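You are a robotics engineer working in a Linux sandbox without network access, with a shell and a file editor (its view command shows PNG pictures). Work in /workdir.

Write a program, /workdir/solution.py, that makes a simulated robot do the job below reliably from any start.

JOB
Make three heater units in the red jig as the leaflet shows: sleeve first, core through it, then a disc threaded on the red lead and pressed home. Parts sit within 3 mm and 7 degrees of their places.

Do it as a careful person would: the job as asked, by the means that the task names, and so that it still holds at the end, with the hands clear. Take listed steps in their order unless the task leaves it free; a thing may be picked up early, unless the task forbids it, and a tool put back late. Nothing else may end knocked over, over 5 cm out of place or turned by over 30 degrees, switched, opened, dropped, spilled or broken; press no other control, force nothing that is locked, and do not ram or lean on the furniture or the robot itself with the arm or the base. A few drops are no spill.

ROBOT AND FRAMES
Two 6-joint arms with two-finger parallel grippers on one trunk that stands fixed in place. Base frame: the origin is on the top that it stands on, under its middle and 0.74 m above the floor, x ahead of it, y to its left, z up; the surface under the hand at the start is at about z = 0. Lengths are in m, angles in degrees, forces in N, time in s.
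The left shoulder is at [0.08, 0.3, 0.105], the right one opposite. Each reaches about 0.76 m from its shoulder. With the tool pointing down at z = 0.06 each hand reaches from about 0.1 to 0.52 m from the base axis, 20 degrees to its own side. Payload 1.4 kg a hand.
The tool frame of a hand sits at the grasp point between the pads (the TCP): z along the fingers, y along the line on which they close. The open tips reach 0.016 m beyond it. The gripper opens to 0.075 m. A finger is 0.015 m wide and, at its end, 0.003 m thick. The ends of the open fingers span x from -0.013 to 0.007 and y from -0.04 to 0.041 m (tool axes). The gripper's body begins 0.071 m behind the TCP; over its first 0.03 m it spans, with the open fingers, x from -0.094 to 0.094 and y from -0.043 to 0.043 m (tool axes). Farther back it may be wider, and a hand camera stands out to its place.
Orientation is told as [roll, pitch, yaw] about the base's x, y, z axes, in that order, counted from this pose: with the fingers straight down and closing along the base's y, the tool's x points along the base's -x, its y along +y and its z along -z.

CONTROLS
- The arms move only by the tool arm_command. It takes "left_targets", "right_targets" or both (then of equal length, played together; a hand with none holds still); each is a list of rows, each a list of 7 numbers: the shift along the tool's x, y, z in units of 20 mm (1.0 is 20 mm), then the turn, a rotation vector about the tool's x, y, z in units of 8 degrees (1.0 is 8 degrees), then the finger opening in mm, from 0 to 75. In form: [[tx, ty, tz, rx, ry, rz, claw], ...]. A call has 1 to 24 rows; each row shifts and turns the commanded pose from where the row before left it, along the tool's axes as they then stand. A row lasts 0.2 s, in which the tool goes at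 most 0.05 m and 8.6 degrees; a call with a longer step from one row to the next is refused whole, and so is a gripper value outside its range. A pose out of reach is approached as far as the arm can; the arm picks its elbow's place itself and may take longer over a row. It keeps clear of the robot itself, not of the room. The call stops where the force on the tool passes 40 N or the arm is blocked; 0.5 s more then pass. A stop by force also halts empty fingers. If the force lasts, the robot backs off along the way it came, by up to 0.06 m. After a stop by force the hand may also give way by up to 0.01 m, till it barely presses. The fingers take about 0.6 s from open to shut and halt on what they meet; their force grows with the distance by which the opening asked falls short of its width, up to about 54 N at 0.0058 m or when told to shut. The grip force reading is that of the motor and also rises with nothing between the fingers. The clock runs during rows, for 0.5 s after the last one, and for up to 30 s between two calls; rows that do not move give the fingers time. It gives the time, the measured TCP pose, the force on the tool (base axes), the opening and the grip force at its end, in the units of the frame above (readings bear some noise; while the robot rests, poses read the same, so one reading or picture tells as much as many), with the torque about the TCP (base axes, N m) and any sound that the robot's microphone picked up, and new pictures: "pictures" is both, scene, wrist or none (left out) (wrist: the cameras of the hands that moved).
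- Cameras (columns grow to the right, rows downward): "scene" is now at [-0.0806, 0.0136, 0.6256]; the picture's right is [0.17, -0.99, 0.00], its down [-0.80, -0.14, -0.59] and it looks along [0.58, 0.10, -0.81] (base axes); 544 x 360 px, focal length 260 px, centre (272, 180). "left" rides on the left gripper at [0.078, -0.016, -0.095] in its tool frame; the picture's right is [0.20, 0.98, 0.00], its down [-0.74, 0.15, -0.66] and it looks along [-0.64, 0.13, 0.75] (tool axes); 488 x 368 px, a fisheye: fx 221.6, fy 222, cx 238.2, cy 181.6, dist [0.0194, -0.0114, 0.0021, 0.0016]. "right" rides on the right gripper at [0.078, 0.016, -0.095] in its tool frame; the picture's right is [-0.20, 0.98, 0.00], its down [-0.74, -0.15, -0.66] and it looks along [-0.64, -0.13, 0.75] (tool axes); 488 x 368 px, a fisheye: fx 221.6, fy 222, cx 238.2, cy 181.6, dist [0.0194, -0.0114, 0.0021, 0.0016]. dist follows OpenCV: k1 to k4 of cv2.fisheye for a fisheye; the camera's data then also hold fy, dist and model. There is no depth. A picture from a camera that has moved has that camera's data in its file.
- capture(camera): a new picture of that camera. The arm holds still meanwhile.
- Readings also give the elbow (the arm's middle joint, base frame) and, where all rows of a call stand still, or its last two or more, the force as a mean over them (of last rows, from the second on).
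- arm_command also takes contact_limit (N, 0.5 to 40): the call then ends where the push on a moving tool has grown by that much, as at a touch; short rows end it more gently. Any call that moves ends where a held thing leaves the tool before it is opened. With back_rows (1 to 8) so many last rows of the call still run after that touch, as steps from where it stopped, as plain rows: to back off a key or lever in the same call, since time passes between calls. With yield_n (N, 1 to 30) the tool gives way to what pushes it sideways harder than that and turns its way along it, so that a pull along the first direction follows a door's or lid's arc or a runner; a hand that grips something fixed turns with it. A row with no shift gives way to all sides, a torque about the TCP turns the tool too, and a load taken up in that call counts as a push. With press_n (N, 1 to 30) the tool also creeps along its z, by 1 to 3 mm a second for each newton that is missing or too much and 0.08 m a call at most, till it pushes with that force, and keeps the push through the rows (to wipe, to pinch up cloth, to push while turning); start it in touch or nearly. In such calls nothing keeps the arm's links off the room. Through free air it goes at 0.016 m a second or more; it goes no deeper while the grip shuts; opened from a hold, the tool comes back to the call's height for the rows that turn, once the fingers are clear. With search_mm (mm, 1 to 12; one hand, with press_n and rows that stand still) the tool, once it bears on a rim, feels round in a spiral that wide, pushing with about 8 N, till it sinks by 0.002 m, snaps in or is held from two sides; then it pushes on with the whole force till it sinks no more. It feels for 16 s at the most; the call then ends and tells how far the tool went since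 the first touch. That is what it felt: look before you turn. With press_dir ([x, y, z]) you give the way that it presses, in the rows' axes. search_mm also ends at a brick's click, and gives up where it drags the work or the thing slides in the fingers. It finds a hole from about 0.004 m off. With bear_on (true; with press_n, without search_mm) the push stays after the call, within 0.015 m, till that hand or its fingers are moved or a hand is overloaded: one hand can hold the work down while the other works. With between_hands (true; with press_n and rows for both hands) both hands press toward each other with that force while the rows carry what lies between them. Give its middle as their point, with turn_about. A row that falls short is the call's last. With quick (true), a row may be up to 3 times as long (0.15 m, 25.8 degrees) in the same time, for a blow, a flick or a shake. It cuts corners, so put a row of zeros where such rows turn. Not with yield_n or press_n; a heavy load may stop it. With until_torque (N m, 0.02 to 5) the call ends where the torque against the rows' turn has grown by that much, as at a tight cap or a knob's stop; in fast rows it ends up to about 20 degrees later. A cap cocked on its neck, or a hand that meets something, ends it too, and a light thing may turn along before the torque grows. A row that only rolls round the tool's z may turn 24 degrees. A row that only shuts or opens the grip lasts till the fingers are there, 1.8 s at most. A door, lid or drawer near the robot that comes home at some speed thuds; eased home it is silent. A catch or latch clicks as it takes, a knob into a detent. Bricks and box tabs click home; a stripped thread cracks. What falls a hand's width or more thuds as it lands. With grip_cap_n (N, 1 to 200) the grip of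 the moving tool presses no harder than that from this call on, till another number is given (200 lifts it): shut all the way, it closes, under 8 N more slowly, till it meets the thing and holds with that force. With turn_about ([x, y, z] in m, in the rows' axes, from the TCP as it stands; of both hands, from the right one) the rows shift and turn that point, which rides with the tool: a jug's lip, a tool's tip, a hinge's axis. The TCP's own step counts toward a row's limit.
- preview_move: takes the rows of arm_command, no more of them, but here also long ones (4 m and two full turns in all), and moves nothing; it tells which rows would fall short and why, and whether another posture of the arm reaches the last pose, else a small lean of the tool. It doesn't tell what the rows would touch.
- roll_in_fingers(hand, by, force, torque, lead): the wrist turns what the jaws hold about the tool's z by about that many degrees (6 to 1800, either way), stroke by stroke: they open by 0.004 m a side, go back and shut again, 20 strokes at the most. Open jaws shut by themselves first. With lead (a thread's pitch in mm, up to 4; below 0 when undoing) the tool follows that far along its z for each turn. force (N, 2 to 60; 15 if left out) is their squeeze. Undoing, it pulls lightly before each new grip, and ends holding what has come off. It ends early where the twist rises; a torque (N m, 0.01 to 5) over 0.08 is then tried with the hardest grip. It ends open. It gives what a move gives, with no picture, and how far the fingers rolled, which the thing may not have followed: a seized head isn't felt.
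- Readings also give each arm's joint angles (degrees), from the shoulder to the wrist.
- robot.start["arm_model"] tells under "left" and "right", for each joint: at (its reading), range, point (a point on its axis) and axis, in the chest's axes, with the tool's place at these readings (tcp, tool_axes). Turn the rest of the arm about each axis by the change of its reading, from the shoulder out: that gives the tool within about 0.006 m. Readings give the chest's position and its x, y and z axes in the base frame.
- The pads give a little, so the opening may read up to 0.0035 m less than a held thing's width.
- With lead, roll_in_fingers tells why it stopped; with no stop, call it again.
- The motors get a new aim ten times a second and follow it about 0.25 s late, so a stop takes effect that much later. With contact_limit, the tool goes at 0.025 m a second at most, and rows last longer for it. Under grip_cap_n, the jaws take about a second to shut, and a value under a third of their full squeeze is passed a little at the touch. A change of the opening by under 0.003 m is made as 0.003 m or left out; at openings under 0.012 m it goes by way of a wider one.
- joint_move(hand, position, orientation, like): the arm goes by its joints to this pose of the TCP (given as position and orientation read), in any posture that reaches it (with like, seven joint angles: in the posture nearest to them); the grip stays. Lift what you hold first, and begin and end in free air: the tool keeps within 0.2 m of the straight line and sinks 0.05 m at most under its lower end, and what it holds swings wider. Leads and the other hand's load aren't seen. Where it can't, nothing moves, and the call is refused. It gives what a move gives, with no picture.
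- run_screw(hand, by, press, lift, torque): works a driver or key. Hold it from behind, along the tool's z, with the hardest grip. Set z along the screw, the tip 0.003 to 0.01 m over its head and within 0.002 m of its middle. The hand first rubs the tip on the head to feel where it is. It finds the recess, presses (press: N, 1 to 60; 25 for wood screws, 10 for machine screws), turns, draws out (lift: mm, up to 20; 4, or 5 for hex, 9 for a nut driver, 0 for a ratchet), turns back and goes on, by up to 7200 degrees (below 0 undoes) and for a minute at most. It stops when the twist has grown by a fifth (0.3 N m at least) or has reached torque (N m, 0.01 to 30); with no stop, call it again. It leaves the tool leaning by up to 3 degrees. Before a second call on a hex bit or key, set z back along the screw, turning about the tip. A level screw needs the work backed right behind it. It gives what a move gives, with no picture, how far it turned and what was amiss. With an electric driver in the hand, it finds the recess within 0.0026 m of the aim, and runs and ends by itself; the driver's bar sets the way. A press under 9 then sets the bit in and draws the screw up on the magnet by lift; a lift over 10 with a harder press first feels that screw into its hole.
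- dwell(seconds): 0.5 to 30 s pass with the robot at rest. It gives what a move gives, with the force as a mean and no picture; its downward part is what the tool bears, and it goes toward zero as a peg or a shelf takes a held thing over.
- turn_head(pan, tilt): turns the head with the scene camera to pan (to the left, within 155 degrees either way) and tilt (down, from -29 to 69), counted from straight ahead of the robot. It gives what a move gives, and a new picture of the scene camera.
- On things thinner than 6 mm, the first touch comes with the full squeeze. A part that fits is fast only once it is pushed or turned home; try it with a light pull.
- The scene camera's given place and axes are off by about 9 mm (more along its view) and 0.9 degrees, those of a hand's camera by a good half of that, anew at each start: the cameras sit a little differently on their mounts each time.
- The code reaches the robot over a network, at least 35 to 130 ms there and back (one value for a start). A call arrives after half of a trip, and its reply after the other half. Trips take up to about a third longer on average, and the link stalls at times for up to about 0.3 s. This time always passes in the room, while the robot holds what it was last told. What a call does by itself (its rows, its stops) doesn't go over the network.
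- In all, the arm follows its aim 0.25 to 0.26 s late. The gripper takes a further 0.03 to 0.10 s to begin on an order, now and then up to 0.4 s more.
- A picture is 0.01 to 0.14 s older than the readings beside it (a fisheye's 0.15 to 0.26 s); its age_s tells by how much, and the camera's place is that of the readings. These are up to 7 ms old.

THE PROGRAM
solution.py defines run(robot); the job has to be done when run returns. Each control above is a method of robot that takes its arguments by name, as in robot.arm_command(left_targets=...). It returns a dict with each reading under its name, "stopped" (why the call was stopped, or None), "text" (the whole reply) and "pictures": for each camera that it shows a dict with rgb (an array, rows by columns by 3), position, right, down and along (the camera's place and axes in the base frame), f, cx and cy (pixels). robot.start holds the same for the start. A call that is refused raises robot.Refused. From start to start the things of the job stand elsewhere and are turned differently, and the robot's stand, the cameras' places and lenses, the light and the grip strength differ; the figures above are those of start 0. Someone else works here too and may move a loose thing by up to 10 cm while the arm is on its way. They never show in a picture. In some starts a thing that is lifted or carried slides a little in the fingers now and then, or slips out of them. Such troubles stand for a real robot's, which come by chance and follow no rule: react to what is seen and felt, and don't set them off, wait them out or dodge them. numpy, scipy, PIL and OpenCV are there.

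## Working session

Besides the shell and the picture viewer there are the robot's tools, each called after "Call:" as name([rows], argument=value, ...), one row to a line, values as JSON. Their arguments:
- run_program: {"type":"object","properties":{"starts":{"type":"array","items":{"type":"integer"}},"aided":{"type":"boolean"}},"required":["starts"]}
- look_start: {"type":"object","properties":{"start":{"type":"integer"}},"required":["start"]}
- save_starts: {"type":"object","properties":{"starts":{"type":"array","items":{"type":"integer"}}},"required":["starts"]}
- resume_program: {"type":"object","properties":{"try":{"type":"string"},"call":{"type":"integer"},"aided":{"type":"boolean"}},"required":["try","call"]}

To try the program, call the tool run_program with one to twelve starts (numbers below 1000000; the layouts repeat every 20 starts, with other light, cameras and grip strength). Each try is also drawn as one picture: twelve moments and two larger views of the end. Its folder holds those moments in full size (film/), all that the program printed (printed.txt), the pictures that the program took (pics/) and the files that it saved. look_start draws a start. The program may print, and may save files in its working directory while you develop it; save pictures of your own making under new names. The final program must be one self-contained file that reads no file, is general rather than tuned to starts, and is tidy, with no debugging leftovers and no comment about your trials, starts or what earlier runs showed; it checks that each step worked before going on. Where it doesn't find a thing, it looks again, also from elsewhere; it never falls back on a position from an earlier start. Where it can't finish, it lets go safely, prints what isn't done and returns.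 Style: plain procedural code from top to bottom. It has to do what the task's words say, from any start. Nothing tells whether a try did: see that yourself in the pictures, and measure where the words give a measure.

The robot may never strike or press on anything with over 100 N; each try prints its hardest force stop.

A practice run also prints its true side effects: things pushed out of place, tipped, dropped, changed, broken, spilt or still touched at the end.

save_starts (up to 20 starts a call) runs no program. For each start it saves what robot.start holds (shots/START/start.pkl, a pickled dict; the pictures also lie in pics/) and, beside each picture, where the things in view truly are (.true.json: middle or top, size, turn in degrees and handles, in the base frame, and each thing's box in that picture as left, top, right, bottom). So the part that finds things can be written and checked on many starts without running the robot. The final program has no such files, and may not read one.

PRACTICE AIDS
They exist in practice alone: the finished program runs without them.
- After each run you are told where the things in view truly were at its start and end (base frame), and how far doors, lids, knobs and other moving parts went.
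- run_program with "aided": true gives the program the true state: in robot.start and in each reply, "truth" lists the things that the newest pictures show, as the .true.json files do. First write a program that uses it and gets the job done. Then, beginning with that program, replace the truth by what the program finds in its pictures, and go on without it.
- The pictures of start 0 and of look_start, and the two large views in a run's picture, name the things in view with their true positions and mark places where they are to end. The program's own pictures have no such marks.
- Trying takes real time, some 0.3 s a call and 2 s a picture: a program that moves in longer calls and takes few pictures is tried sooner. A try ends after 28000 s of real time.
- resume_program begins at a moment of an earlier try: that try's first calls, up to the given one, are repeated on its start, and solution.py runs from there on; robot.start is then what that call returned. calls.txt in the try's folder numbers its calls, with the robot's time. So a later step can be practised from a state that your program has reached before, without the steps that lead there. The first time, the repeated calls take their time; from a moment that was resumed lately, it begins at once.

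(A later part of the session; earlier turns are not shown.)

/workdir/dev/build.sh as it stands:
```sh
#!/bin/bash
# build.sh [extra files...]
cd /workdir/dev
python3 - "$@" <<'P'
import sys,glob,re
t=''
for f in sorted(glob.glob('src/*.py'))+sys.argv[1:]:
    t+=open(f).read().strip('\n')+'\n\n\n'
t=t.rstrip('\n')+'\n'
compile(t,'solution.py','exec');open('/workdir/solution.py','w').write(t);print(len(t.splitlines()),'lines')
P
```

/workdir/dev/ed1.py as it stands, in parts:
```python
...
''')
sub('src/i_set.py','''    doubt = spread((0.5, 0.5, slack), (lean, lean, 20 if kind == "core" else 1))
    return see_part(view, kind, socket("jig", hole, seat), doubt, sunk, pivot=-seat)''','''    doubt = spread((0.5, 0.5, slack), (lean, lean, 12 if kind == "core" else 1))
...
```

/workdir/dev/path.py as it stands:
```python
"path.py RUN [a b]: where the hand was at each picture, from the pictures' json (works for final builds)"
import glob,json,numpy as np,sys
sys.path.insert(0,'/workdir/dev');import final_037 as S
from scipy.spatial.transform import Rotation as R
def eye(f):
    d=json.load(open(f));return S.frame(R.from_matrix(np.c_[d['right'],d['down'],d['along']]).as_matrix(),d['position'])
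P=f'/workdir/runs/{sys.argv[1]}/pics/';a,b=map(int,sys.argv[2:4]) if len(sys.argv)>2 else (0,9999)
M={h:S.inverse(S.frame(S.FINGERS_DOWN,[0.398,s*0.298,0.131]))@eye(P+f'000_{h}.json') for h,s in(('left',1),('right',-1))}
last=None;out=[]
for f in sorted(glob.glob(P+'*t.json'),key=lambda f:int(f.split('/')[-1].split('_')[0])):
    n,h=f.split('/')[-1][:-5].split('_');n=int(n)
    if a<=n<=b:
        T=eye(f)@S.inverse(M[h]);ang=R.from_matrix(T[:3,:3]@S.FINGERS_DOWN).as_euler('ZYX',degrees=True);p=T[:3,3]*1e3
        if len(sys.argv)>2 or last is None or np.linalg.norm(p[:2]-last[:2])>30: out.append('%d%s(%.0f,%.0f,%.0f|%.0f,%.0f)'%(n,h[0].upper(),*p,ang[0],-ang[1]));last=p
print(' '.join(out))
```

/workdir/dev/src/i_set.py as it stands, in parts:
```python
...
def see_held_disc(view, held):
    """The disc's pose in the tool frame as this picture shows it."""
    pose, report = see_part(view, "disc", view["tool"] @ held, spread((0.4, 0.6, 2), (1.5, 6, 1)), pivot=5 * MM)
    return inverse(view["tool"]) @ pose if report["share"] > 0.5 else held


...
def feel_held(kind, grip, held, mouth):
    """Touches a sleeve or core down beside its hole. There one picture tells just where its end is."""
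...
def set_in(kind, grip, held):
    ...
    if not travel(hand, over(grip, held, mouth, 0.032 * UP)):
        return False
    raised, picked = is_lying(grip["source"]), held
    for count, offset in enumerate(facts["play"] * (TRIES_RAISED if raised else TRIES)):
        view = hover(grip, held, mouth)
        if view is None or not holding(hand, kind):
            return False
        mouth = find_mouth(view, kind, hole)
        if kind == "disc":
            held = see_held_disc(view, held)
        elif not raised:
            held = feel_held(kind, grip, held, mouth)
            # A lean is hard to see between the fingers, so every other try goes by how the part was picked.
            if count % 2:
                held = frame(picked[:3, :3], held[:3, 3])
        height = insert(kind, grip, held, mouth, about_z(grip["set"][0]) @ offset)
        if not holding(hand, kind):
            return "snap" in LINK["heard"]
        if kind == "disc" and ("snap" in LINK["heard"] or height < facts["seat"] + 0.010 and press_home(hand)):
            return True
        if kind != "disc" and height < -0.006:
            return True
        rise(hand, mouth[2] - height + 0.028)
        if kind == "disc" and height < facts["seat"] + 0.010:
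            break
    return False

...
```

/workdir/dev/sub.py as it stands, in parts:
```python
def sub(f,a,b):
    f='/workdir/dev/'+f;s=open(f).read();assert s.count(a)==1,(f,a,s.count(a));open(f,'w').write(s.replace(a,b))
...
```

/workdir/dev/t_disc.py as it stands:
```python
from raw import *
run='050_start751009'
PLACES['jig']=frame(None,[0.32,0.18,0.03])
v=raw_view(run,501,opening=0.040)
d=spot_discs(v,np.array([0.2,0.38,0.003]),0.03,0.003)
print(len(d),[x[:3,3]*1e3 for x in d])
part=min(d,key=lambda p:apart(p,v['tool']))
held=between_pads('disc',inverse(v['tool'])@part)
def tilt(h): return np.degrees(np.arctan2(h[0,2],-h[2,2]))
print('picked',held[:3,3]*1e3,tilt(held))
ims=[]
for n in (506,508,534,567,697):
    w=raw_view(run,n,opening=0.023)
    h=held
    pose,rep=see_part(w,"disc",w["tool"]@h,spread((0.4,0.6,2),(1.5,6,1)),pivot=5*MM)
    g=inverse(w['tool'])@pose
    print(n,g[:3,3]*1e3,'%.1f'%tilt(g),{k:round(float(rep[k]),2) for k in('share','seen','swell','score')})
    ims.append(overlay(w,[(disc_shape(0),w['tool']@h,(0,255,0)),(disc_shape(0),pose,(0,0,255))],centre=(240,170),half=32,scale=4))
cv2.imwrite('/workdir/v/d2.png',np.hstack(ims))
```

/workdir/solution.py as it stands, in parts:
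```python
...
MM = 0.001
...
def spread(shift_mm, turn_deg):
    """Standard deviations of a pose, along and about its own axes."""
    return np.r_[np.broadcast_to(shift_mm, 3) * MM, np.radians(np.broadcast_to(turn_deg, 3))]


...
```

```bash
cd /workdir/runs; ls 049_*/ | head -8; python - <<'E'
import glob,re,numpy as np
rows=[]
for d in sorted(glob.glob('/workdir/runs/0[2-4]*')):
    if int(d.split('/')[-1][:3])<20: continue
    fs=glob.glob(d+'/*.txt')
    f=[x for x in fs if 'log' in x or 'dbg' in x or 'trace' in x]
    if not f: continue
    first=True;lean=None
    for l in open(f[0]):
        if '> set_in disc' in l:
            first=True;lean=re.search(r'set:\[(\S+) (\S+)\]',l).group(2)
        if 'HOLD disc' in l:
            a=re.findall(r'\[([^\]]*)\]',l)
            rows.append((d.split('/')[-1],first,float(lean),[float(x) for x in a[0].split()],[float(x) for x in a[1].split()],l.split('tilt')[-1].strip() if 'tilt' in l else ''));first=False
print(len(rows),'first',sum(r[1] for r in rows))
t=np.array([r[4][1] for r in rows if r[1]]);le=np.array([r[2] for r in rows if r[1]])
print('first look tilt change pct',np.percentile(t,[0,1,5,50,95,99,100]))
for L in sorted(set(le)): print(L,(le==L).sum(),np.round([t[le==L].min(),t[le==L].mean(),t[le==L].max()],1))
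print('later looks');
for r in rows:
    if not r[1] or abs(r[4][1])>6: print(r)
E
```

```text
049_start740717/:
calls.txt
dbg.pkl
film
film.png
log.txt
pics
printed.txt
309 first 236
first look tilt change pct [-3.79   -3.3095 -3.035  -1.245   0.2025  0.8555  1.37  ]
-10.0 1 [-0.4 -0.4 -0.4]
0.0 1 [-1.9 -1.9 -1.9]
5.0 16 [-3.3 -1.9 -1. ]
10.0 13 [-3.3 -1.7 -0.5]
15.0 31 [-3.8 -1.9 -0.4]
20.0 165 [-3.4 -1.   1.4]
25.0 8 [-2.3 -0.6  0.8]
30.0 1 [-1.8 -1.8 -1.8]
later looks
('020_start1', False, 20.0, [0.14, -0.05, 0.22], [1.03, 2.96, 0.0], '176')
('020_start1', False, 20.0, [-0.05, 0.05, 0.78], [-0.09, 3.16, -0.0], '176')
('020_start1', False, 20.0, [0.44, 0.02, -0.37], [0.25, -0.95, 0.0], '178')
('020_start1', False, 20.0, [0.14, 0.01, 0.16], [0.23, 2.3, -0.0], '176')
('020_start1', False, 20.0, [0.1, 0.05, 0.4], [0.38, 2.68, 0.0], '176')
('020_start1', False, 20.0, [0.22, 0.06, 0.22], [-0.02, -0.81, -0.0], '177')
('020_start1', False, 20.0, [0.28, 0.09, -0.25], [0.38, -0.36, 0.0], '176')
('020_start1', False, 20.0, [-0.01, -0.01, -0.06], [-0.6, 4.47, 0.0], '175')
('020_start1', False, 20.0, [-0.14, -0.11, 0.19], [-0.58, 5.45, -0.0], '174')
('020_start1', False, 20.0, [0.06, -0.05, 0.04], [-0.38, 3.19, 0.0], '175')
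('020_start1', False, 20.0, [-0.14, -0.05, 0.1], [0.02, 5.04, -0.0], '175')
('020_start1', False, 20.0, [0.3, -0.04, -0.12], [-0.03, -0.1, 0.0], '177')
('020_start1', False, 20.0, [0.0, 0.45, 0.59], [1.13, 1.15, 0.0], '175')
('020_start1', False, 20.0, [0.17, 0.64, 0.07], [1.86, -0.79, 0.0], '175')
('020_start1', False, 20.0, [0.21, -0.03, 0.52], [0.15, 2.81, -0.0], '175')
('020_start1', False, 20.0, [0.09, 0.06, 0.87], [-0.16, 3.12, -0.0], '175')
('020_start1', False, 20.0, [0.08, -0.05, 0.41], [0.02, 3.35, 0.0], '175')
('020_start1', False, 20.0, [0.0, 0.0, 0.0], [0.0, 0.0, 0.0], '175')
('020_start1', False, 20.0, [0.23, 0.09, 0.79], [0.28, 0.9, 0.0], '175')
('020_start1', False, 20.0, [0.23, 0.11, 0.38], [0.56, 0.68, -0.0], '175')
('020_start1', False, 20.0, [0.0, 0.0, 0.0], [0.0, 0.0, 0.0], '175')
('020_start1', False, 30.0, [0.21, -0.21, 0.05], [-0.6, 2.22, -0.0], '176')
('020_start1', False, 30.0, [0.13, 0.2, 0.31], [0.25, 2.38, -0.0], '176')
('020_start1', False, 30.0, [0.15, 0.07, 0.15], [0.17, 1.61, -0.0], '176')
('020_start1', False, 30.0, [0.35, 0.03, -0.05], [0.24, -0.76, 0.0], '178')
('020_start1', False, 30.0, [0.0, 0.0, 0.0], [0.0, 0.0, 0.0], '177')
('020_start1', False, 30.0, [0.15, -0.06, 0.71], [-0.3, 0.97, 0.0], '175')
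('020_start1', False, 30.0, [0.17, 0.11, -0.2], [0.31, 0.7, -0.0], '175')
('020_start1', False, 25.0, [0.23, 0.0, -0.02], [0.08, 1.72, 0.0], '175')
('020_start1', False, 25.0, [0.14, 0.03, 0.49], [0.16, 2.31, 0.0], '175')
('020_start1', False, 25.0, [0.14, -0.01, 0.52], [-0.24, 2.13, -0.0], '175')
('020_start1', False, 25.0, [0.15, -0.01, 0.32], [-0.74, 1.32, 0.0], '175')
('020_start1', False, 25.0, [0.01, 0.07, 0.15], [0.53, 2.49, -0.0], '175')
('020_start1', False, 25.0, [0.06, 0.04, 0.35], [-0.05, 1.75, -0.0], '175')
('020_start1', False, 25.0, [0.22, 0.07, -0.08], [-0.05, -0.17, -0.0], '177')
('020_start1', False, 25.0, [0.39, -0.06, -0.3], [0.41, 1.16, 0.0], '178')
('020_start1', False, 25.0, [0.45, -0.0, -0.3], [0.26, 0.5, 0.0], '178')
('020_start1', False, 25.0, [-0.02, -0.08, -0.07], [-0.34, 4.83, 0.0], '173')
('020_start1', False, 25.0, [0.34, -0.09, -0.18], [-0.03, 0.53, 0.0], '177')
('020_start1', False, 25.0, [-0.09, -0.05, 0.08], [0.16, 4.63, 0.0], '173')
('020_start1', False, 25.0, [-0.05, -0.06, 0.04], [0.24, 4.15, 0.0], '174')
('020_start1', False, 25.0, [-0.15, -0.03, 0.15], [-0.52, 4.5, 0.0], '173')
('020_start1', False, 20.0, [0.29, 0.01, 0.02], [0.05, 1.58, 0.0], '176')
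('020_start1', False, 20.0, [0.18, 0.03, 0.04], [-0.21, 2.03, 0.0], '176')
('020_start1', False, 20.0, [0.09, 0.01, 0.08], [-0.05, 1.77, 0.0], '177')
('020_start1', False, 20.0, [0.23, 0.02, -0.04], [0.54, 1.18, 0.0], '176')
('020_start1', False, 20.0, [0.12, 0.06, 0.2], [-0.1, 1.84, -0.0], '176')
('020_start1', False, 20.0, [-0.19, -0.06, 0.6], [-0.15, 3.27, -0.0], '176')
('020_start1', False, 20.0, [0.39, 0.01, -0.28], [0.17, -1.21, -0.0], '178')
('020_start1', False, 15.0, [0.31, 0.17, 0.74], [-0.99, 0.65, -0.0], '176')
('020_start1', False, 15.0, [0.28, 0.05, -0.06], [0.08, 0.5, -0.0], '177')
('020_start1', False, 15.0, [0.38, 0.11, -0.27], [-0.13, -0.42, -0.0], '176')
('020_start1', False, 15.0, [0.3, 0.01, 0.18], [-0.53, 0.5, -0.0], '177')
('020_start1', False, 15.0, [0.38, 0.05, -0.26], [-0.41, -0.53, 0.0], '177')
('020_start1', False, 15.0, [0.18, -0.06, -0.27], [0.33, 0.45, 0.0], '176')
('020_start1', False, 15.0, [0.37, 0.15, -0.17], [-0.43, -1.3, 0.0], '177')
('020_start1', False, 15.0, [0.51, 0.03, -0.29], [1.36, -1.55, 0.0], '177')
('020_start1', False, 15.0, [0.61, 0.12, 0.29], [0.82, -3.11, 0.01], '180')
('020_start1', False, 15.0, [-0.1, -0.02, 0.13], [-0.31, 2.51, -0.0], '176')
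('020_start1', False, 15.0, [0.54, -0.02, 0.25], [0.01, -2.73, 0.0], '178')
('020_start1', False, 15.0, [0.72, 0.09, 0.75], [0.77, -5.14, 0.0], '179')
('020_start1', False, 15.0, [0.54, 0.09, 0.88], [1.16, -5.43, -0.0], '178')
('020_start1', False, 15.0, [0.08, 0.02, 0.01], [-1.02, -1.14, 0.0], '176')
('022_start11', False, 10.0, [-0.51, 0.0, 0.59], [0.29, -0.26, -0.0], '')
('022_start11', False, 10.0, [-0.46, -0.02, 0.52], [0.02, 0.03, -0.0], '')
('022_start11', False, 10.0, [-0.53, -0.02, 0.51], [-0.09, 0.85, -0.0], '')
('022_start11', False, 10.0, [-0.23, -0.04, 0.33], [0.03, -0.95, -0.0], '')
('022_start11', False, 10.0, [-0.4, -0.03, 0.38], [-0.03, 0.88, -0.0], '')
('022_start11', False, 10.0, [-0.28, -0.01, 0.31], [0.07, -0.01, 0.0], '')
('022_start11', False, 10.0, [-0.08, -0.01, 0.19], [0.01, -1.27, 0.0], '')
('023_start640', False, 20.0, [0.62, 0.06, -0.46], [-0.07, -0.22, 0.0], '0')
('025_start1305', False, 5.0, [0.52, 0.06, -0.64], [-0.13, 0.15, -0.0], '3')
('031_start6615', False, 20.0, [0.66, 0.0, -0.36], [-0.03, -0.65, -0.0], '0')
```

```bash
cd /workdir/dev; python - <<'E'
from sub import sub
sub('src/i_set.py','spread((0.4, 0.6, 2), (1.5, 6, 1)), pivot=5 * MM)','spread((0.4, 0.6, 2), (1.5, 3, 1)), pivot=5 * MM)')
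sub('src/i_set.py','''        if kind == "disc":
            held = see_held_disc(view, held)
        elif not raised:
            held = feel_held(kind, grip, held, mouth)
            # A lean is hard to see between the fingers, so every other try goes by how the part was picked.
            if count % 2:
''','''        # A lean is hard to see between the fingers, so every other try goes by how the part was picked.
        if kind == "disc":
            held = see_held_disc(view, picked if count % 2 else held)
        elif not raised:
            held = feel_held(kind, grip, held, mouth)
            if count % 2:
''')
E
sed -i 's/(1.5,6,1)/(1.5,3,1)/' t_disc.py; python t_disc.py; ./build.sh; diff final_050.py ../solution.py
```

```text
1 [array([197.51, 378.62,   8.26])]
picked [-2.15  0.   24.24] 8.388353002251618
506 [-2.73  0.06 23.91] 11.2 {'share': 0.85, 'seen': 0.74, 'swell': 0.05, 'score': 37.12}
508 [-2.7   0.06 23.89] 11.0 {'share': 0.87, 'seen': 0.74, 'swell': 0.05, 'score': 38.24}
534 [-2.76  0.23 23.93] 11.9 {'share': 0.8, 'seen': 0.72, 'swell': 0.08, 'score': 32.34}
567 [-3.48  0.27 24.53] 18.3 {'share': 0.68, 'seen': 0.75, 'swell': 0.06, 'score': 18.58}
697 [-2.21 -0.02 23.33] 9.6 {'share': 0.87, 'seen': 0.76, 'swell': 0.3, 'score': 41.46}
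1655 lines
1417c1417
<     pose, report = see_part(view, "disc", view["tool"] @ held, spread((0.4, 0.6, 2), (1.5, 6, 1)), pivot=5 * MM)
---
>     pose, report = see_part(view, "disc", view["tool"] @ held, spread((0.4, 0.6, 2), (1.5, 3, 1)), pivot=5 * MM)
1493a1494
>         # A lean is hard to see between the fingers, so every other try goes by how the part was picked.
1495c1496
<             held = see_held_disc(view, held)
---
>             held = see_held_disc(view, picked if count % 2 else held)
1498d1498
<             # A lean is hard to see between the fingers, so every other try goes by how the part was picked.
```

Call:
run_program(starts=[751009,760012,760113,760214,760315,760416,760517,760618,760719])

```text
start 751009: the program ran to its end; ended at 696 s after 726 calls; force stops 0; side effects: none; picture: runs/051_start751009/film.png
truly, at the start (base frame, m): large core middle [0.419, 0.019, 0.047], turned -101.0 degrees; large core middle [0.413, -0.032, 0.047], turned -92.0 degrees; large core middle [0.411, -0.084, 0.047], turned -83.0 degrees; large disc middle [0.2, 0.373, 0.008], turned -73.0 degrees; large disc middle [0.255, 0.329, 0.008], turned -73.0 degrees; large disc middle [0.292, 0.39, 0.008], turned -73.0 degrees; shallow disc tray middle [0.252, 0.359, 0.008], turned -71.0 degrees; leaflet middle [0.651, 0.209, 0.133], turned -89.0 degrees; core holder middle [0.414, -0.033, 0.013], turned -94.0 degrees; small carton middle [0.707, -0.22, 0.04], turned -93.0 degrees; sleeve holder middle [0.21, -0.051, 0.008], turned -120.0 degrees; small carton middle [0.697, 0.6, 0.05], turned -86.0 degrees
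truly, at the end (base frame, m): large sleeve middle [0.327, 0.125, 0.031], turned -90.0 degrees; large core middle [0.328, 0.234, 0.046], turned -100.0 degrees; large sleeve middle [0.327, 0.18, 0.031], turned -89.0 degrees; large core middle [0.328, 0.125, 0.047], turned -90.0 degrees; large sleeve middle [0.327, 0.235, 0.031], turned -94.0 degrees; large core middle [0.328, 0.179, 0.047], turned -91.0 degrees; large disc middle [0.329, 0.233, 0.061], turned -121.0 degrees; large disc middle [0.328, 0.125, 0.061], turned -105.0 degrees; large disc middle [0.328, 0.179, 0.061], turned -92.0 degrees; shallow disc tray middle [0.252, 0.359, 0.008], turned -71.0 degrees; yellow tray middle [0.277, -0.735, 0.013], turned -90.0 degrees; sleeve holder middle [0.21, -0.051, 0.008], turned -120.0 degrees; core holder middle [0.414, -0.033, 0.013], turned -94.0 degrees
Unit 1 is done.
Unit 2 is done.
Unit 3 is done.

start 760012: the program ran to its end; ended at 640 s after 634 calls; force stops 0; side effects: none; picture: runs/051_start760012/film.png
truly, at the start (base frame, m): large core middle [0.414, -0.241, 0.047], turned -109.0 degrees; large sleeve middle [0.252, -0.217, 0.019], turned -66.0 degrees; large core middle [0.402, -0.291, 0.047], turned -100.0 degrees; large sleeve middle [0.273, -0.264, 0.019], turned -66.0 degrees; large core middle [0.393, -0.342, 0.047], turned -91.0 degrees; large disc middle [0.313, 0.25, 0.008], turned -114.0 degrees; large disc middle [0.326, 0.181, 0.008], turned -114.0 degrees; large disc middle [0.394, 0.204, 0.008], turned -114.0 degrees; core holder middle [0.403, -0.292, 0.013], turned -102.0 degrees; shallow disc tray middle [0.343, 0.207, 0.008], turned -112.0 degrees; sleeve holder middle [0.252, -0.217,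 0.008], turned -66.0 degrees; small carton middle [0.697, 0.4, 0.05], turned -86.0 degrees; small carton middle [0.707, -0.42, 0.04], turned -93.0 degrees; leaflet middle [0.643, 0.013, 0.133], turned -97.0 degrees
truly, at the end (base frame, m): large sleeve middle [0.327, 0.035, 0.031], turned -86.0 degrees; large core middle [0.328, 0.035, 0.047], turned -90.0 degrees; large sleeve middle [0.327, -0.02, 0.031], turned -45.0 degrees; large core middle [0.328, -0.074, 0.047], turned -90.0 degrees; large sleeve middle [0.327, -0.075, 0.031], turned -90.0 degrees; large core middle [0.326, -0.019, 0.046], turned -90.0 degrees; large disc middle [0.325, -0.019, 0.061], turned -95.0 degrees; large disc middle [0.329, 0.034, 0.061], turned -113.0 degrees; large disc middle [0.329, -0.074, 0.061], turned -93.0 degrees; core holder middle [0.403, -0.292, 0.013], turned -102.0 degrees; sleeve holder middle [0.252, -0.217, 0.008], turned -66.0 degrees; shallow disc tray middle [0.343, 0.207, 0.008], turned -112.0 degrees; small carton middle [0.697, 0.4, 0.05], turned -86.0 degrees; small carton middle [0.707, -0.42, 0.04], turned -93.0 degrees
Unit 1 is done.
Unit 2 is done.
Unit 3 is done.

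start 760113: the program ran to its end; ended at 699 s after 753 calls; force stops 0; side effects: none; picture: runs/051_start760113/film.png
truly, at the start (base frame, m): large core middle [0.518, -0.146, 0.047], turned -94.0 degrees; large core middle [0.522, -0.25, 0.047], turned -76.0 degrees; large disc middle [0.36, 0.279, 0.008], turned -95.0 degrees; large disc middle [0.395, 0.217, 0.008], turned -95.0 degrees; shallow disc tray middle [0.402, 0.247, 0.008], turned -93.0 degrees; core holder middle [0.519, -0.198, 0.013], turned -87.0 degrees; sleeve holder middle [0.202, -0.148, 0.008], turned -69.0 degrees; small carton middle [0.697, 0.4, 0.05], turned -86.0 degrees; small carton middle [0.707, -0.42, 0.04], turned -93.0 degrees; leaflet middle [0.665, -0.02, 0.133], turned -89.0 degrees
truly, at the end (base frame, m): large sleeve middle [0.327, -0.02, 0.031], turned -90.0 degrees; large core middle [0.327, 0.034, 0.047], turned -90.0 degrees; large sleeve middle [0.327, 0.035, 0.031], turned -83.0 degrees; large core middle [0.328, -0.074, 0.046], turned -90.0 degrees; large sleeve middle [0.327, -0.075, 0.031], turned -90.0 degrees; large core middle [0.328, -0.019, 0.046], turned -90.0 degrees; large disc middle [0.328, -0.018, 0.061], turned -95.0 degrees; large disc middle [0.328, 0.033, 0.061], turned -96.0 degrees; large disc middle [0.328, -0.073, 0.061], turned -86.0 degrees; shallow disc tray middle [0.401, 0.247, 0.008], turned -93.0 degrees; sleeve holder middle [0.202, -0.148, 0.008], turned -69.0 degrees; core holder middle [0.519, -0.199, 0.013], turned -87.0 degrees; small carton middle [0.697, 0.4, 0.05], turned -86.0 degrees; small carton middle [0.707, -0.42, 0.04], turned -93.0 degrees
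Unit 1 is done.
Unit 2 is done.
Unit 3 is done.

start 760214: the program ran to its end; ended at 610 s after 654 calls; force stops 0; side effects: none; picture: runs/051_start760214/film.png
truly, at the start (base frame, m): large core middle [0.481, 0.032, 0.047], turned -128.0 degrees; large core middle [0.452, -0.011, 0.047], turned -119.0 degrees; large core middle [0.427, -0.057, 0.047], turned -110.0 degrees; large disc middle [0.349, 0.473, 0.008], turned -75.0 degrees; shallow disc tray middle [0.4, 0.457, 0.008], turned -73.0 degrees; leaflet middle [0.656, 0.209, 0.133], turned -92.0 degrees; core holder middle [0.453, -0.012, 0.013], turned -121.0 degrees; small carton middle [0.707, -0.22, 0.04], turned -93.0 degrees; sleeve holder middle [0.23, -0.006, 0.008], turned -108.0 degrees; small carton middle [0.697, 0.6, 0.05], turned -86.0 degrees
truly, at the end (base frame, m): large sleeve middle [0.327, 0.18, 0.031], turned -89.0 degrees; large core middle [0.328, 0.124, 0.047], turned -91.0 degrees; large sleeve middle [0.327, 0.235, 0.031], turned -86.0 degrees; large core middle [0.326, 0.236, 0.046], turned -87.0 degrees; large sleeve middle [0.327, 0.125, 0.031], turned -91.0 degrees; large core middle [0.328, 0.18, 0.047], turned -90.0 degrees; large disc middle [0.325, 0.236, 0.061], turned -114.0 degrees; large disc middle [0.328, 0.179, 0.061], turned -93.0 degrees; large disc middle [0.328, 0.124, 0.061], turned -104.0 degrees; shallow disc tray middle [0.399, 0.457, 0.008], turned -73.0 degrees; yellow tray middle [0.277, -0.735, 0.013], turned -90.0 degrees
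Unit 1 is done.
Unit 2 is done.
Unit 3 is done.

start 760315: the program ran to its end; ended at 672 s after 719 calls; force stops 0; side effects: none; picture: runs/051_start760315/film.png
truly, at the start (base frame, m): large core middle [0.255, 0.12, 0.047], turned -101.0 degrees; leaflet middle [0.482, 0.179, 0.133], turned -99.0 degrees; small carton middle [0.557, -0.17, 0.04], turned -93.0 degrees; core holder middle [0.25, 0.068, 0.013], turned -94.0 degrees; shallow disc tray middle [0.171, 0.529, 0.008], turned -64.0 degrees; small carton middle [0.547, 0.65, 0.05], turned -86.0 degrees; sleeve holder middle [0.107, -0.012, 0.008], turned -104.0 degrees
truly, at the end (base frame, m): large sleeve middle [0.177, 0.175, 0.031], turned -45.0 degrees; large core middle [0.176, 0.175, 0.046], turned -90.0 degrees; large sleeve middle [0.177, 0.23, 0.031], turned -33.0 degrees; large core middle [0.175, 0.23, 0.046], turned -80.0 degrees; large sleeve middle [0.177, 0.285, 0.031], turned 11.0 degrees; large core middle [0.177, 0.286, 0.047], turned 20.0 degrees; large disc middle [0.177, 0.287, 0.061], turned -121.0 degrees; large disc middle [0.175, 0.175, 0.061], turned -123.0 degrees; large disc middle [0.175, 0.23, 0.061], turned -124.0 degrees; shallow disc tray middle [0.171, 0.529, 0.008], turned -64.0 degrees; yellow tray middle [0.127, -0.685, 0.013], turned -90.0 degrees; small carton middle [0.557, -0.17, 0.04], turned -93.0 degrees; small carton middle [0.547, 0.65, 0.05], turned -86.0 degrees; packet middle [0.177, -0.835, 0.015], turned -76.0 degrees
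Unit 1 is done.
Unit 2 is done.
Unit 3 is done.

start 760416: the program ran to its end; ended at 637 s after 667 calls; force stops 0; side effects: none; picture: runs/051_start760416/film.png
truly, at the start (base frame, m): large core middle [0.485, -0.107, 0.047], turned -74.0 degrees; large core middle [0.504, -0.156, 0.047], turned -65.0 degrees; large core middle [0.525, -0.203, 0.047], turned -56.0 degrees; large disc middle [0.35, 0.308, 0.008], turned -83.0 degrees; large disc middle [0.397, 0.256, 0.008], turned -83.0 degrees; shallow disc tray middle [0.398, 0.286, 0.008], turned -81.0 degrees; core holder middle [0.505, -0.156, 0.013], turned -67.0 degrees; sleeve holder middle [0.208, -0.115, 0.008], turned -95.0 degrees; small carton middle [0.707, -0.32, 0.04], turned -93.0 degrees; leaflet middle [0.676, 0.08, 0.133], turned -90.0 degrees; small carton middle [0.697, 0.5, 0.05], turned -86.0 degrees
truly, at the end (base frame, m): large sleeve middle [0.327, 0.135, 0.031], turned -78.0 degrees; large core middle [0.326, 0.027, 0.046], turned -80.0 degrees; large sleeve middle [0.327, 0.025, 0.031], turned -76.0 degrees; large core middle [0.328, 0.136, 0.047], turned -78.0 degrees; large sleeve middle [0.327, 0.08, 0.031], turned -83.0 degrees; large core middle [0.326, 0.081, 0.046], turned -83.0 degrees; large disc middle [0.329, 0.136, 0.061], turned -102.0 degrees; large disc middle [0.326, 0.027, 0.061], turned -73.0 degrees; large disc middle [0.326, 0.082, 0.061], turned -83.0 degrees; shallow disc tray middle [0.398, 0.286, 0.008], turned -81.0 degrees; sleeve holder middle [0.208, -0.115, 0.008], turned -95.0 degrees; core holder middle [0.505, -0.156, 0.013], turned -67.0 degrees; yellow tray middle [0.277, -0.835, 0.013], turned -90.0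 degrees; small carton middle [0.697, 0.5, 0.05], turned -86.0 degrees; small carton middle [0.707, -0.32, 0.04], turned -93.0 degrees
Unit 1 is done.
Unit 2 is done.
Unit 3 is done.

start 760517: the program ran to its end; ended at 629 s after 666 calls; force stops 0; side effects: none; picture: runs/051_start760517/film.png
truly, at the start (base frame, m): large sleeve middle [0.352, -0.149, 0.019], turned -76.0 degrees; large core middle [0.516, -0.075, 0.047], turned -93.0 degrees; large sleeve middle [0.365, -0.199, 0.019], turned -76.0 degrees; large core middle [0.518, -0.127, 0.047], turned -84.0 degrees; large sleeve middle [0.378, -0.25, 0.019], turned -76.0 degrees; large disc middle [0.341, 0.322, 0.008], turned -94.0 degrees; large disc middle [0.376, 0.261, 0.008], turned -94.0 degrees; large disc middle [0.433, 0.305, 0.008], turned -94.0 degrees; shallow disc tray middle [0.384, 0.29, 0.008], turned -92.0 degrees; sleeve holder middle [0.365, -0.199, 0.008], turned -76.0 degrees; core holder middle [0.519, -0.127, 0.013], turned -86.0 degrees; small carton middle [0.707, -0.32, 0.04], turned -93.0 degrees; leaflet middle [0.674, 0.11, 0.133], turned -90.0 degrees; small carton middle [0.697, 0.5, 0.05], turned -86.0 degrees
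truly, at the end (base frame, m): large sleeve middle [0.327, 0.025, 0.031], turned -79.0 degrees; large core middle [0.329, 0.08, 0.046], turned -80.0 degrees; large sleeve middle [0.327, 0.08, 0.031], turned -79.0 degrees; large core middle [0.328, 0.136, 0.047], turned -80.0 degrees; large sleeve middle [0.327, 0.135, 0.031], turned -75.0 degrees; large core middle [0.327, 0.027, 0.046], turned -79.0 degrees; large disc middle [0.326, 0.027, 0.061], turned -96.0 degrees; large disc middle [0.329, 0.136, 0.061], turned -96.0 degrees; large disc middle [0.329, 0.081, 0.061], turned -96.0 degrees; shallow disc tray middle [0.383, 0.29, 0.008], turned -92.0 degrees; sleeve holder middle [0.365, -0.2, 0.008], turned -76.0 degrees; core holder middle [0.519, -0.127, 0.013], turned -86.0 degrees; small carton middle [0.697, 0.5, 0.05], turned -86.0 degrees; yellow tray middle [0.277, -0.835, 0.013], turned -90.0 degrees; small carton middle [0.707, -0.32, 0.04], turned -93.0 degrees
Unit 1 is done.
Unit 2 is done.
Unit 3 is done.

start 760618: the program ran to its end; ended at 682 s after 662 calls; force stops 0; side effects: none; picture: runs/051_start760618/film.png
truly, at the start (base frame, m): large core middle [0.52, -0.024, 0.047], turned -123.0 degrees; large core middle [0.496, -0.069, 0.047], turned -114.0 degrees; large core middle [0.475, -0.117, 0.047], turned -105.0 degrees; large disc middle [0.209, 0.463, 0.008], turned -75.0 degrees; large disc middle [0.263, 0.417, 0.008], turned -75.0 degrees; shallow disc tray middle [0.26, 0.448, 0.008], turned -73.0 degrees; core holder middle [0.496, -0.07, 0.013], turned -116.0 degrees; small carton middle [0.707, -0.22, 0.04], turned -93.0 degrees; sleeve holder middle [0.213, -0.01, 0.008], turned -118.0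 degrees
truly, at the end (base frame, m): large sleeve middle [0.327, 0.18, 0.031], turned -90.0 degrees; large core middle [0.328, 0.236, 0.047], turned -92.0 degrees; large sleeve middle [0.327, 0.235, 0.031], turned -75.0 degrees; large core middle [0.328, 0.181, 0.047], turned -90.0 degrees; large sleeve middle [0.327, 0.125, 0.031], turned -94.0 degrees; large core middle [0.328, 0.124, 0.047], turned -9.0 degrees; large disc middle [0.329, 0.181, 0.061], turned -96.0 degrees; large disc middle [0.328, 0.236, 0.061], turned -106.0 degrees; large disc middle [0.329, 0.124, 0.061], turned -116.0 degrees; shallow disc tray middle [0.26, 0.448, 0.008], turned -73.0 degrees; yellow tray middle [0.277, -0.735, 0.013], turned -90.0 degrees; leaflet middle [0.635, 0.268, 0.133], turned -81.0 degrees
Unit 1 is done.
Unit 2 is done.
Unit 3 is done.

start 760719: the program ran to its end; ended at 618 s after 644 calls; force stops 0; side effects: none; picture: runs/051_start760719/film.png
truly, at the start (base frame, m): large core middle [0.405, -0.002, 0.047], turned -107.0 degrees; large core middle [0.394, -0.053, 0.047], turned -98.0 degrees; large core middle [0.386, -0.104, 0.047], turned -89.0 degrees; large disc middle [0.259, 0.302, 0.008], turned -72.0 degrees; large disc middle [0.315, 0.259, 0.008], turned -72.0 degrees; large disc middle [0.35, 0.321, 0.008], turned -72.0 degrees; shallow disc tray middle [0.31, 0.289, 0.008], turned -70.0 degrees; sleeve holder middle [0.231, -0.174, 0.008], turned -99.0 degrees; leaflet middle [0.643, 0.168, 0.133], turned -90.0 degrees; core holder middle [0.395, -0.054, 0.013], turned -100.0 degrees; small carton middle [0.707, -0.32, 0.04], turned -93.0 degrees; small carton middle [0.697, 0.5, 0.05], turned -86.0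 degrees
truly, at the end (base frame, m): large sleeve middle [0.327, 0.025, 0.031], turned -83.0 degrees; large core middle [0.326, 0.136, 0.047], turned -101.0 degrees; large sleeve middle [0.327, 0.135, 0.031], turned -77.0 degrees; large core middle [0.328, 0.08, 0.047], turned -170.0 degrees; large sleeve middle [0.327, 0.08, 0.031], turned -75.0 degrees; large core middle [0.326, 0.026, 0.046], turned -81.0 degrees; large disc middle [0.325, 0.027, 0.061], turned -94.0 degrees; large disc middle [0.326, 0.137, 0.061], turned -72.0 degrees; large disc middle [0.329, 0.08, 0.061], turned -73.0 degrees; shallow disc tray middle [0.311, 0.286, 0.008], turned -69.0 degrees; sleeve holder middle [0.231, -0.175, 0.008], turned -99.0 degrees; core holder middle [0.395, -0.054, 0.013], turned -100.0 degrees; small carton middle [0.697, 0.5, 0.05], turned -86.0 degrees; yellow tray middle [0.277, -0.835, 0.013], turned -90.0 degrees; leaflet middle [0.643, 0.168, 0.133], turned -90.0 degrees; small carton middle [0.707, -0.32, 0.04], turned -93.0 degrees
Unit 1 is done.
Unit 2 is done.
Unit 3 is done.
```

View /workdir/runs/051_start751009/film.png

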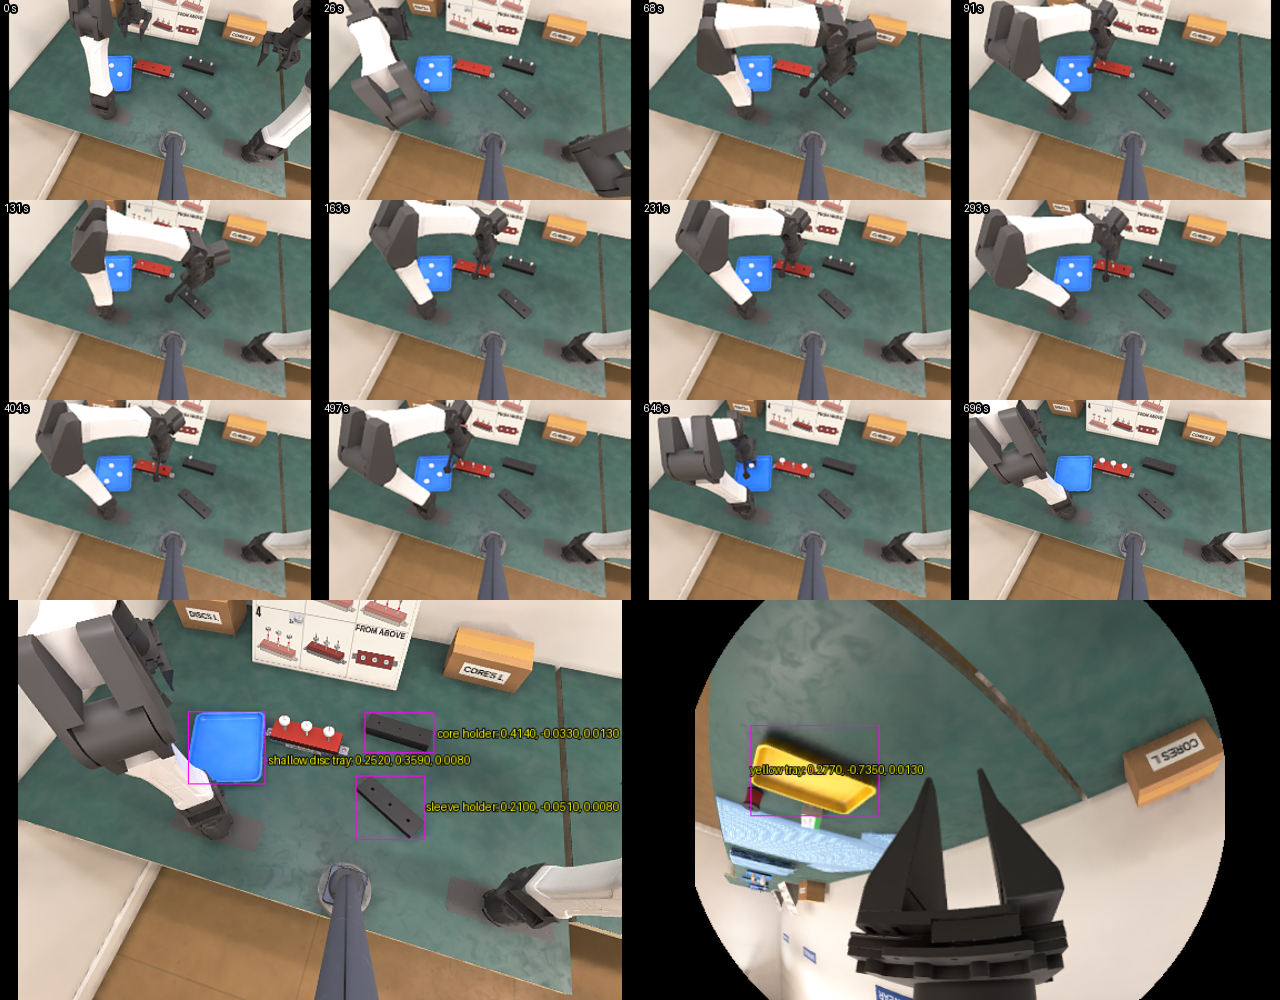

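```bash
cd /workdir/dev; cp ../solution.py final_051.py; md5sum final_051.py; for r in 751009 760113 760315; do python path.py 051_start$r; done
```

```text
12096b3fe960c6f798a580bf43e0e019  final_051.py
0L(398,298,131|0,-0) 0R(398,-298,131|0,-0) 1L(398,298,131|-0,0) 2R(398,-298,131|0,0) 7L(280,449,195|10,57) 14R(289,-450,189|-10,58) 25L(306,200,150|-23,18) 34R(202,-69,140|59,18) 38R(389,-44,141|38,16) 49L(189,-94,93|-38,22) 65L(318,235,113|-8,22) 123L(220,-13,103|-37,22) 139L(321,126,113|-7,22) 195L(200,-57,102|-39,22) 212L(316,179,115|-8,22) 259L(403,-88,126|-1,32) 274L(312,178,146|2,34) 415L(401,-38,133|5,25) 428L(318,125,150|2,26) 499L(406,16,135|-10,22) 513L(310,234,151|-8,25) 574L(244,361,151|17,19) 579L(197,379,78|40,-3) 603L(326,233,152|-9,-2) 648L(246,332,79|30,18) 669L(320,123,150|2,18) 713L(280,394,79|20,23) 740L(311,175,152|2,23)
0L(398,298,131|0,-0) 0R(398,-298,131|0,-0) 1L(398,298,131|-0,0) 2R(398,-298,131|0,0) 7L(278,449,196|10,58) 14R(290,-449,189|-10,57) 25L(315,24,152|-47,18) 34R(190,-150,141|49,17) 39R(487,-192,140|14,20) 46R(177,-99,88|31,21) 60R(321,-31,105|18,21) 116R(194,-144,90|31,21) 134R(322,38,104|19,20) 185R(218,-196,88|21,16) 202R(322,-71,105|10,14) 288R(514,-199,122|4,32) 300R(320,-72,138|-1,29) 360R(518,-250,123|10,26) 376R(320,-16,140|-1,27) 485R(512,-148,121|-4,26) 502R(319,40,141|-1,28) 560L(408,273,152|-4,21) 565L(353,280,79|-1,23) 592L(318,-16,153|1,22) 646L(444,262,78|-10,23) 675L(314,-82,152|-1,21) 731L(388,223,80|-10,22) 758L(315,26,155|-11,22)
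0L(398,298,131|0,-0) 0R(398,-298,131|0,-0) 1L(398,298,131|-0,0) 2R(398,-298,131|0,0) 7L(290,450,189|10,58) 14R(289,-451,188|-10,57) 25L(230,193,139|-32,1) 34R(96,-34,141|82,17) 43L(221,107,139|-51,18) 49L(95,-47,88|-92,-4) 65L(174,286,100|22,-7) 122L(107,-10,89|-71,1) 140L(178,230,98|-8,0) 193L(117,40,88|-71,21) 209L(177,178,102|-17,19) 257L(252,16,116|-75,6) 274L(175,286,133|22,3) 331L(243,66,119|0,21) 345L(174,230,133|13,21) 476L(250,116,119|-8,26) 490L(175,175,133|3,28) 546L(142,504,140|68,19) 551L(113,533,66|80,6) 586L(175,284,139|22,6) 626L(176,495,66|59,21) 655L(179,173,137|3,21) 703L(202,562,65|60,22) 729L(173,229,138|3,22)
```

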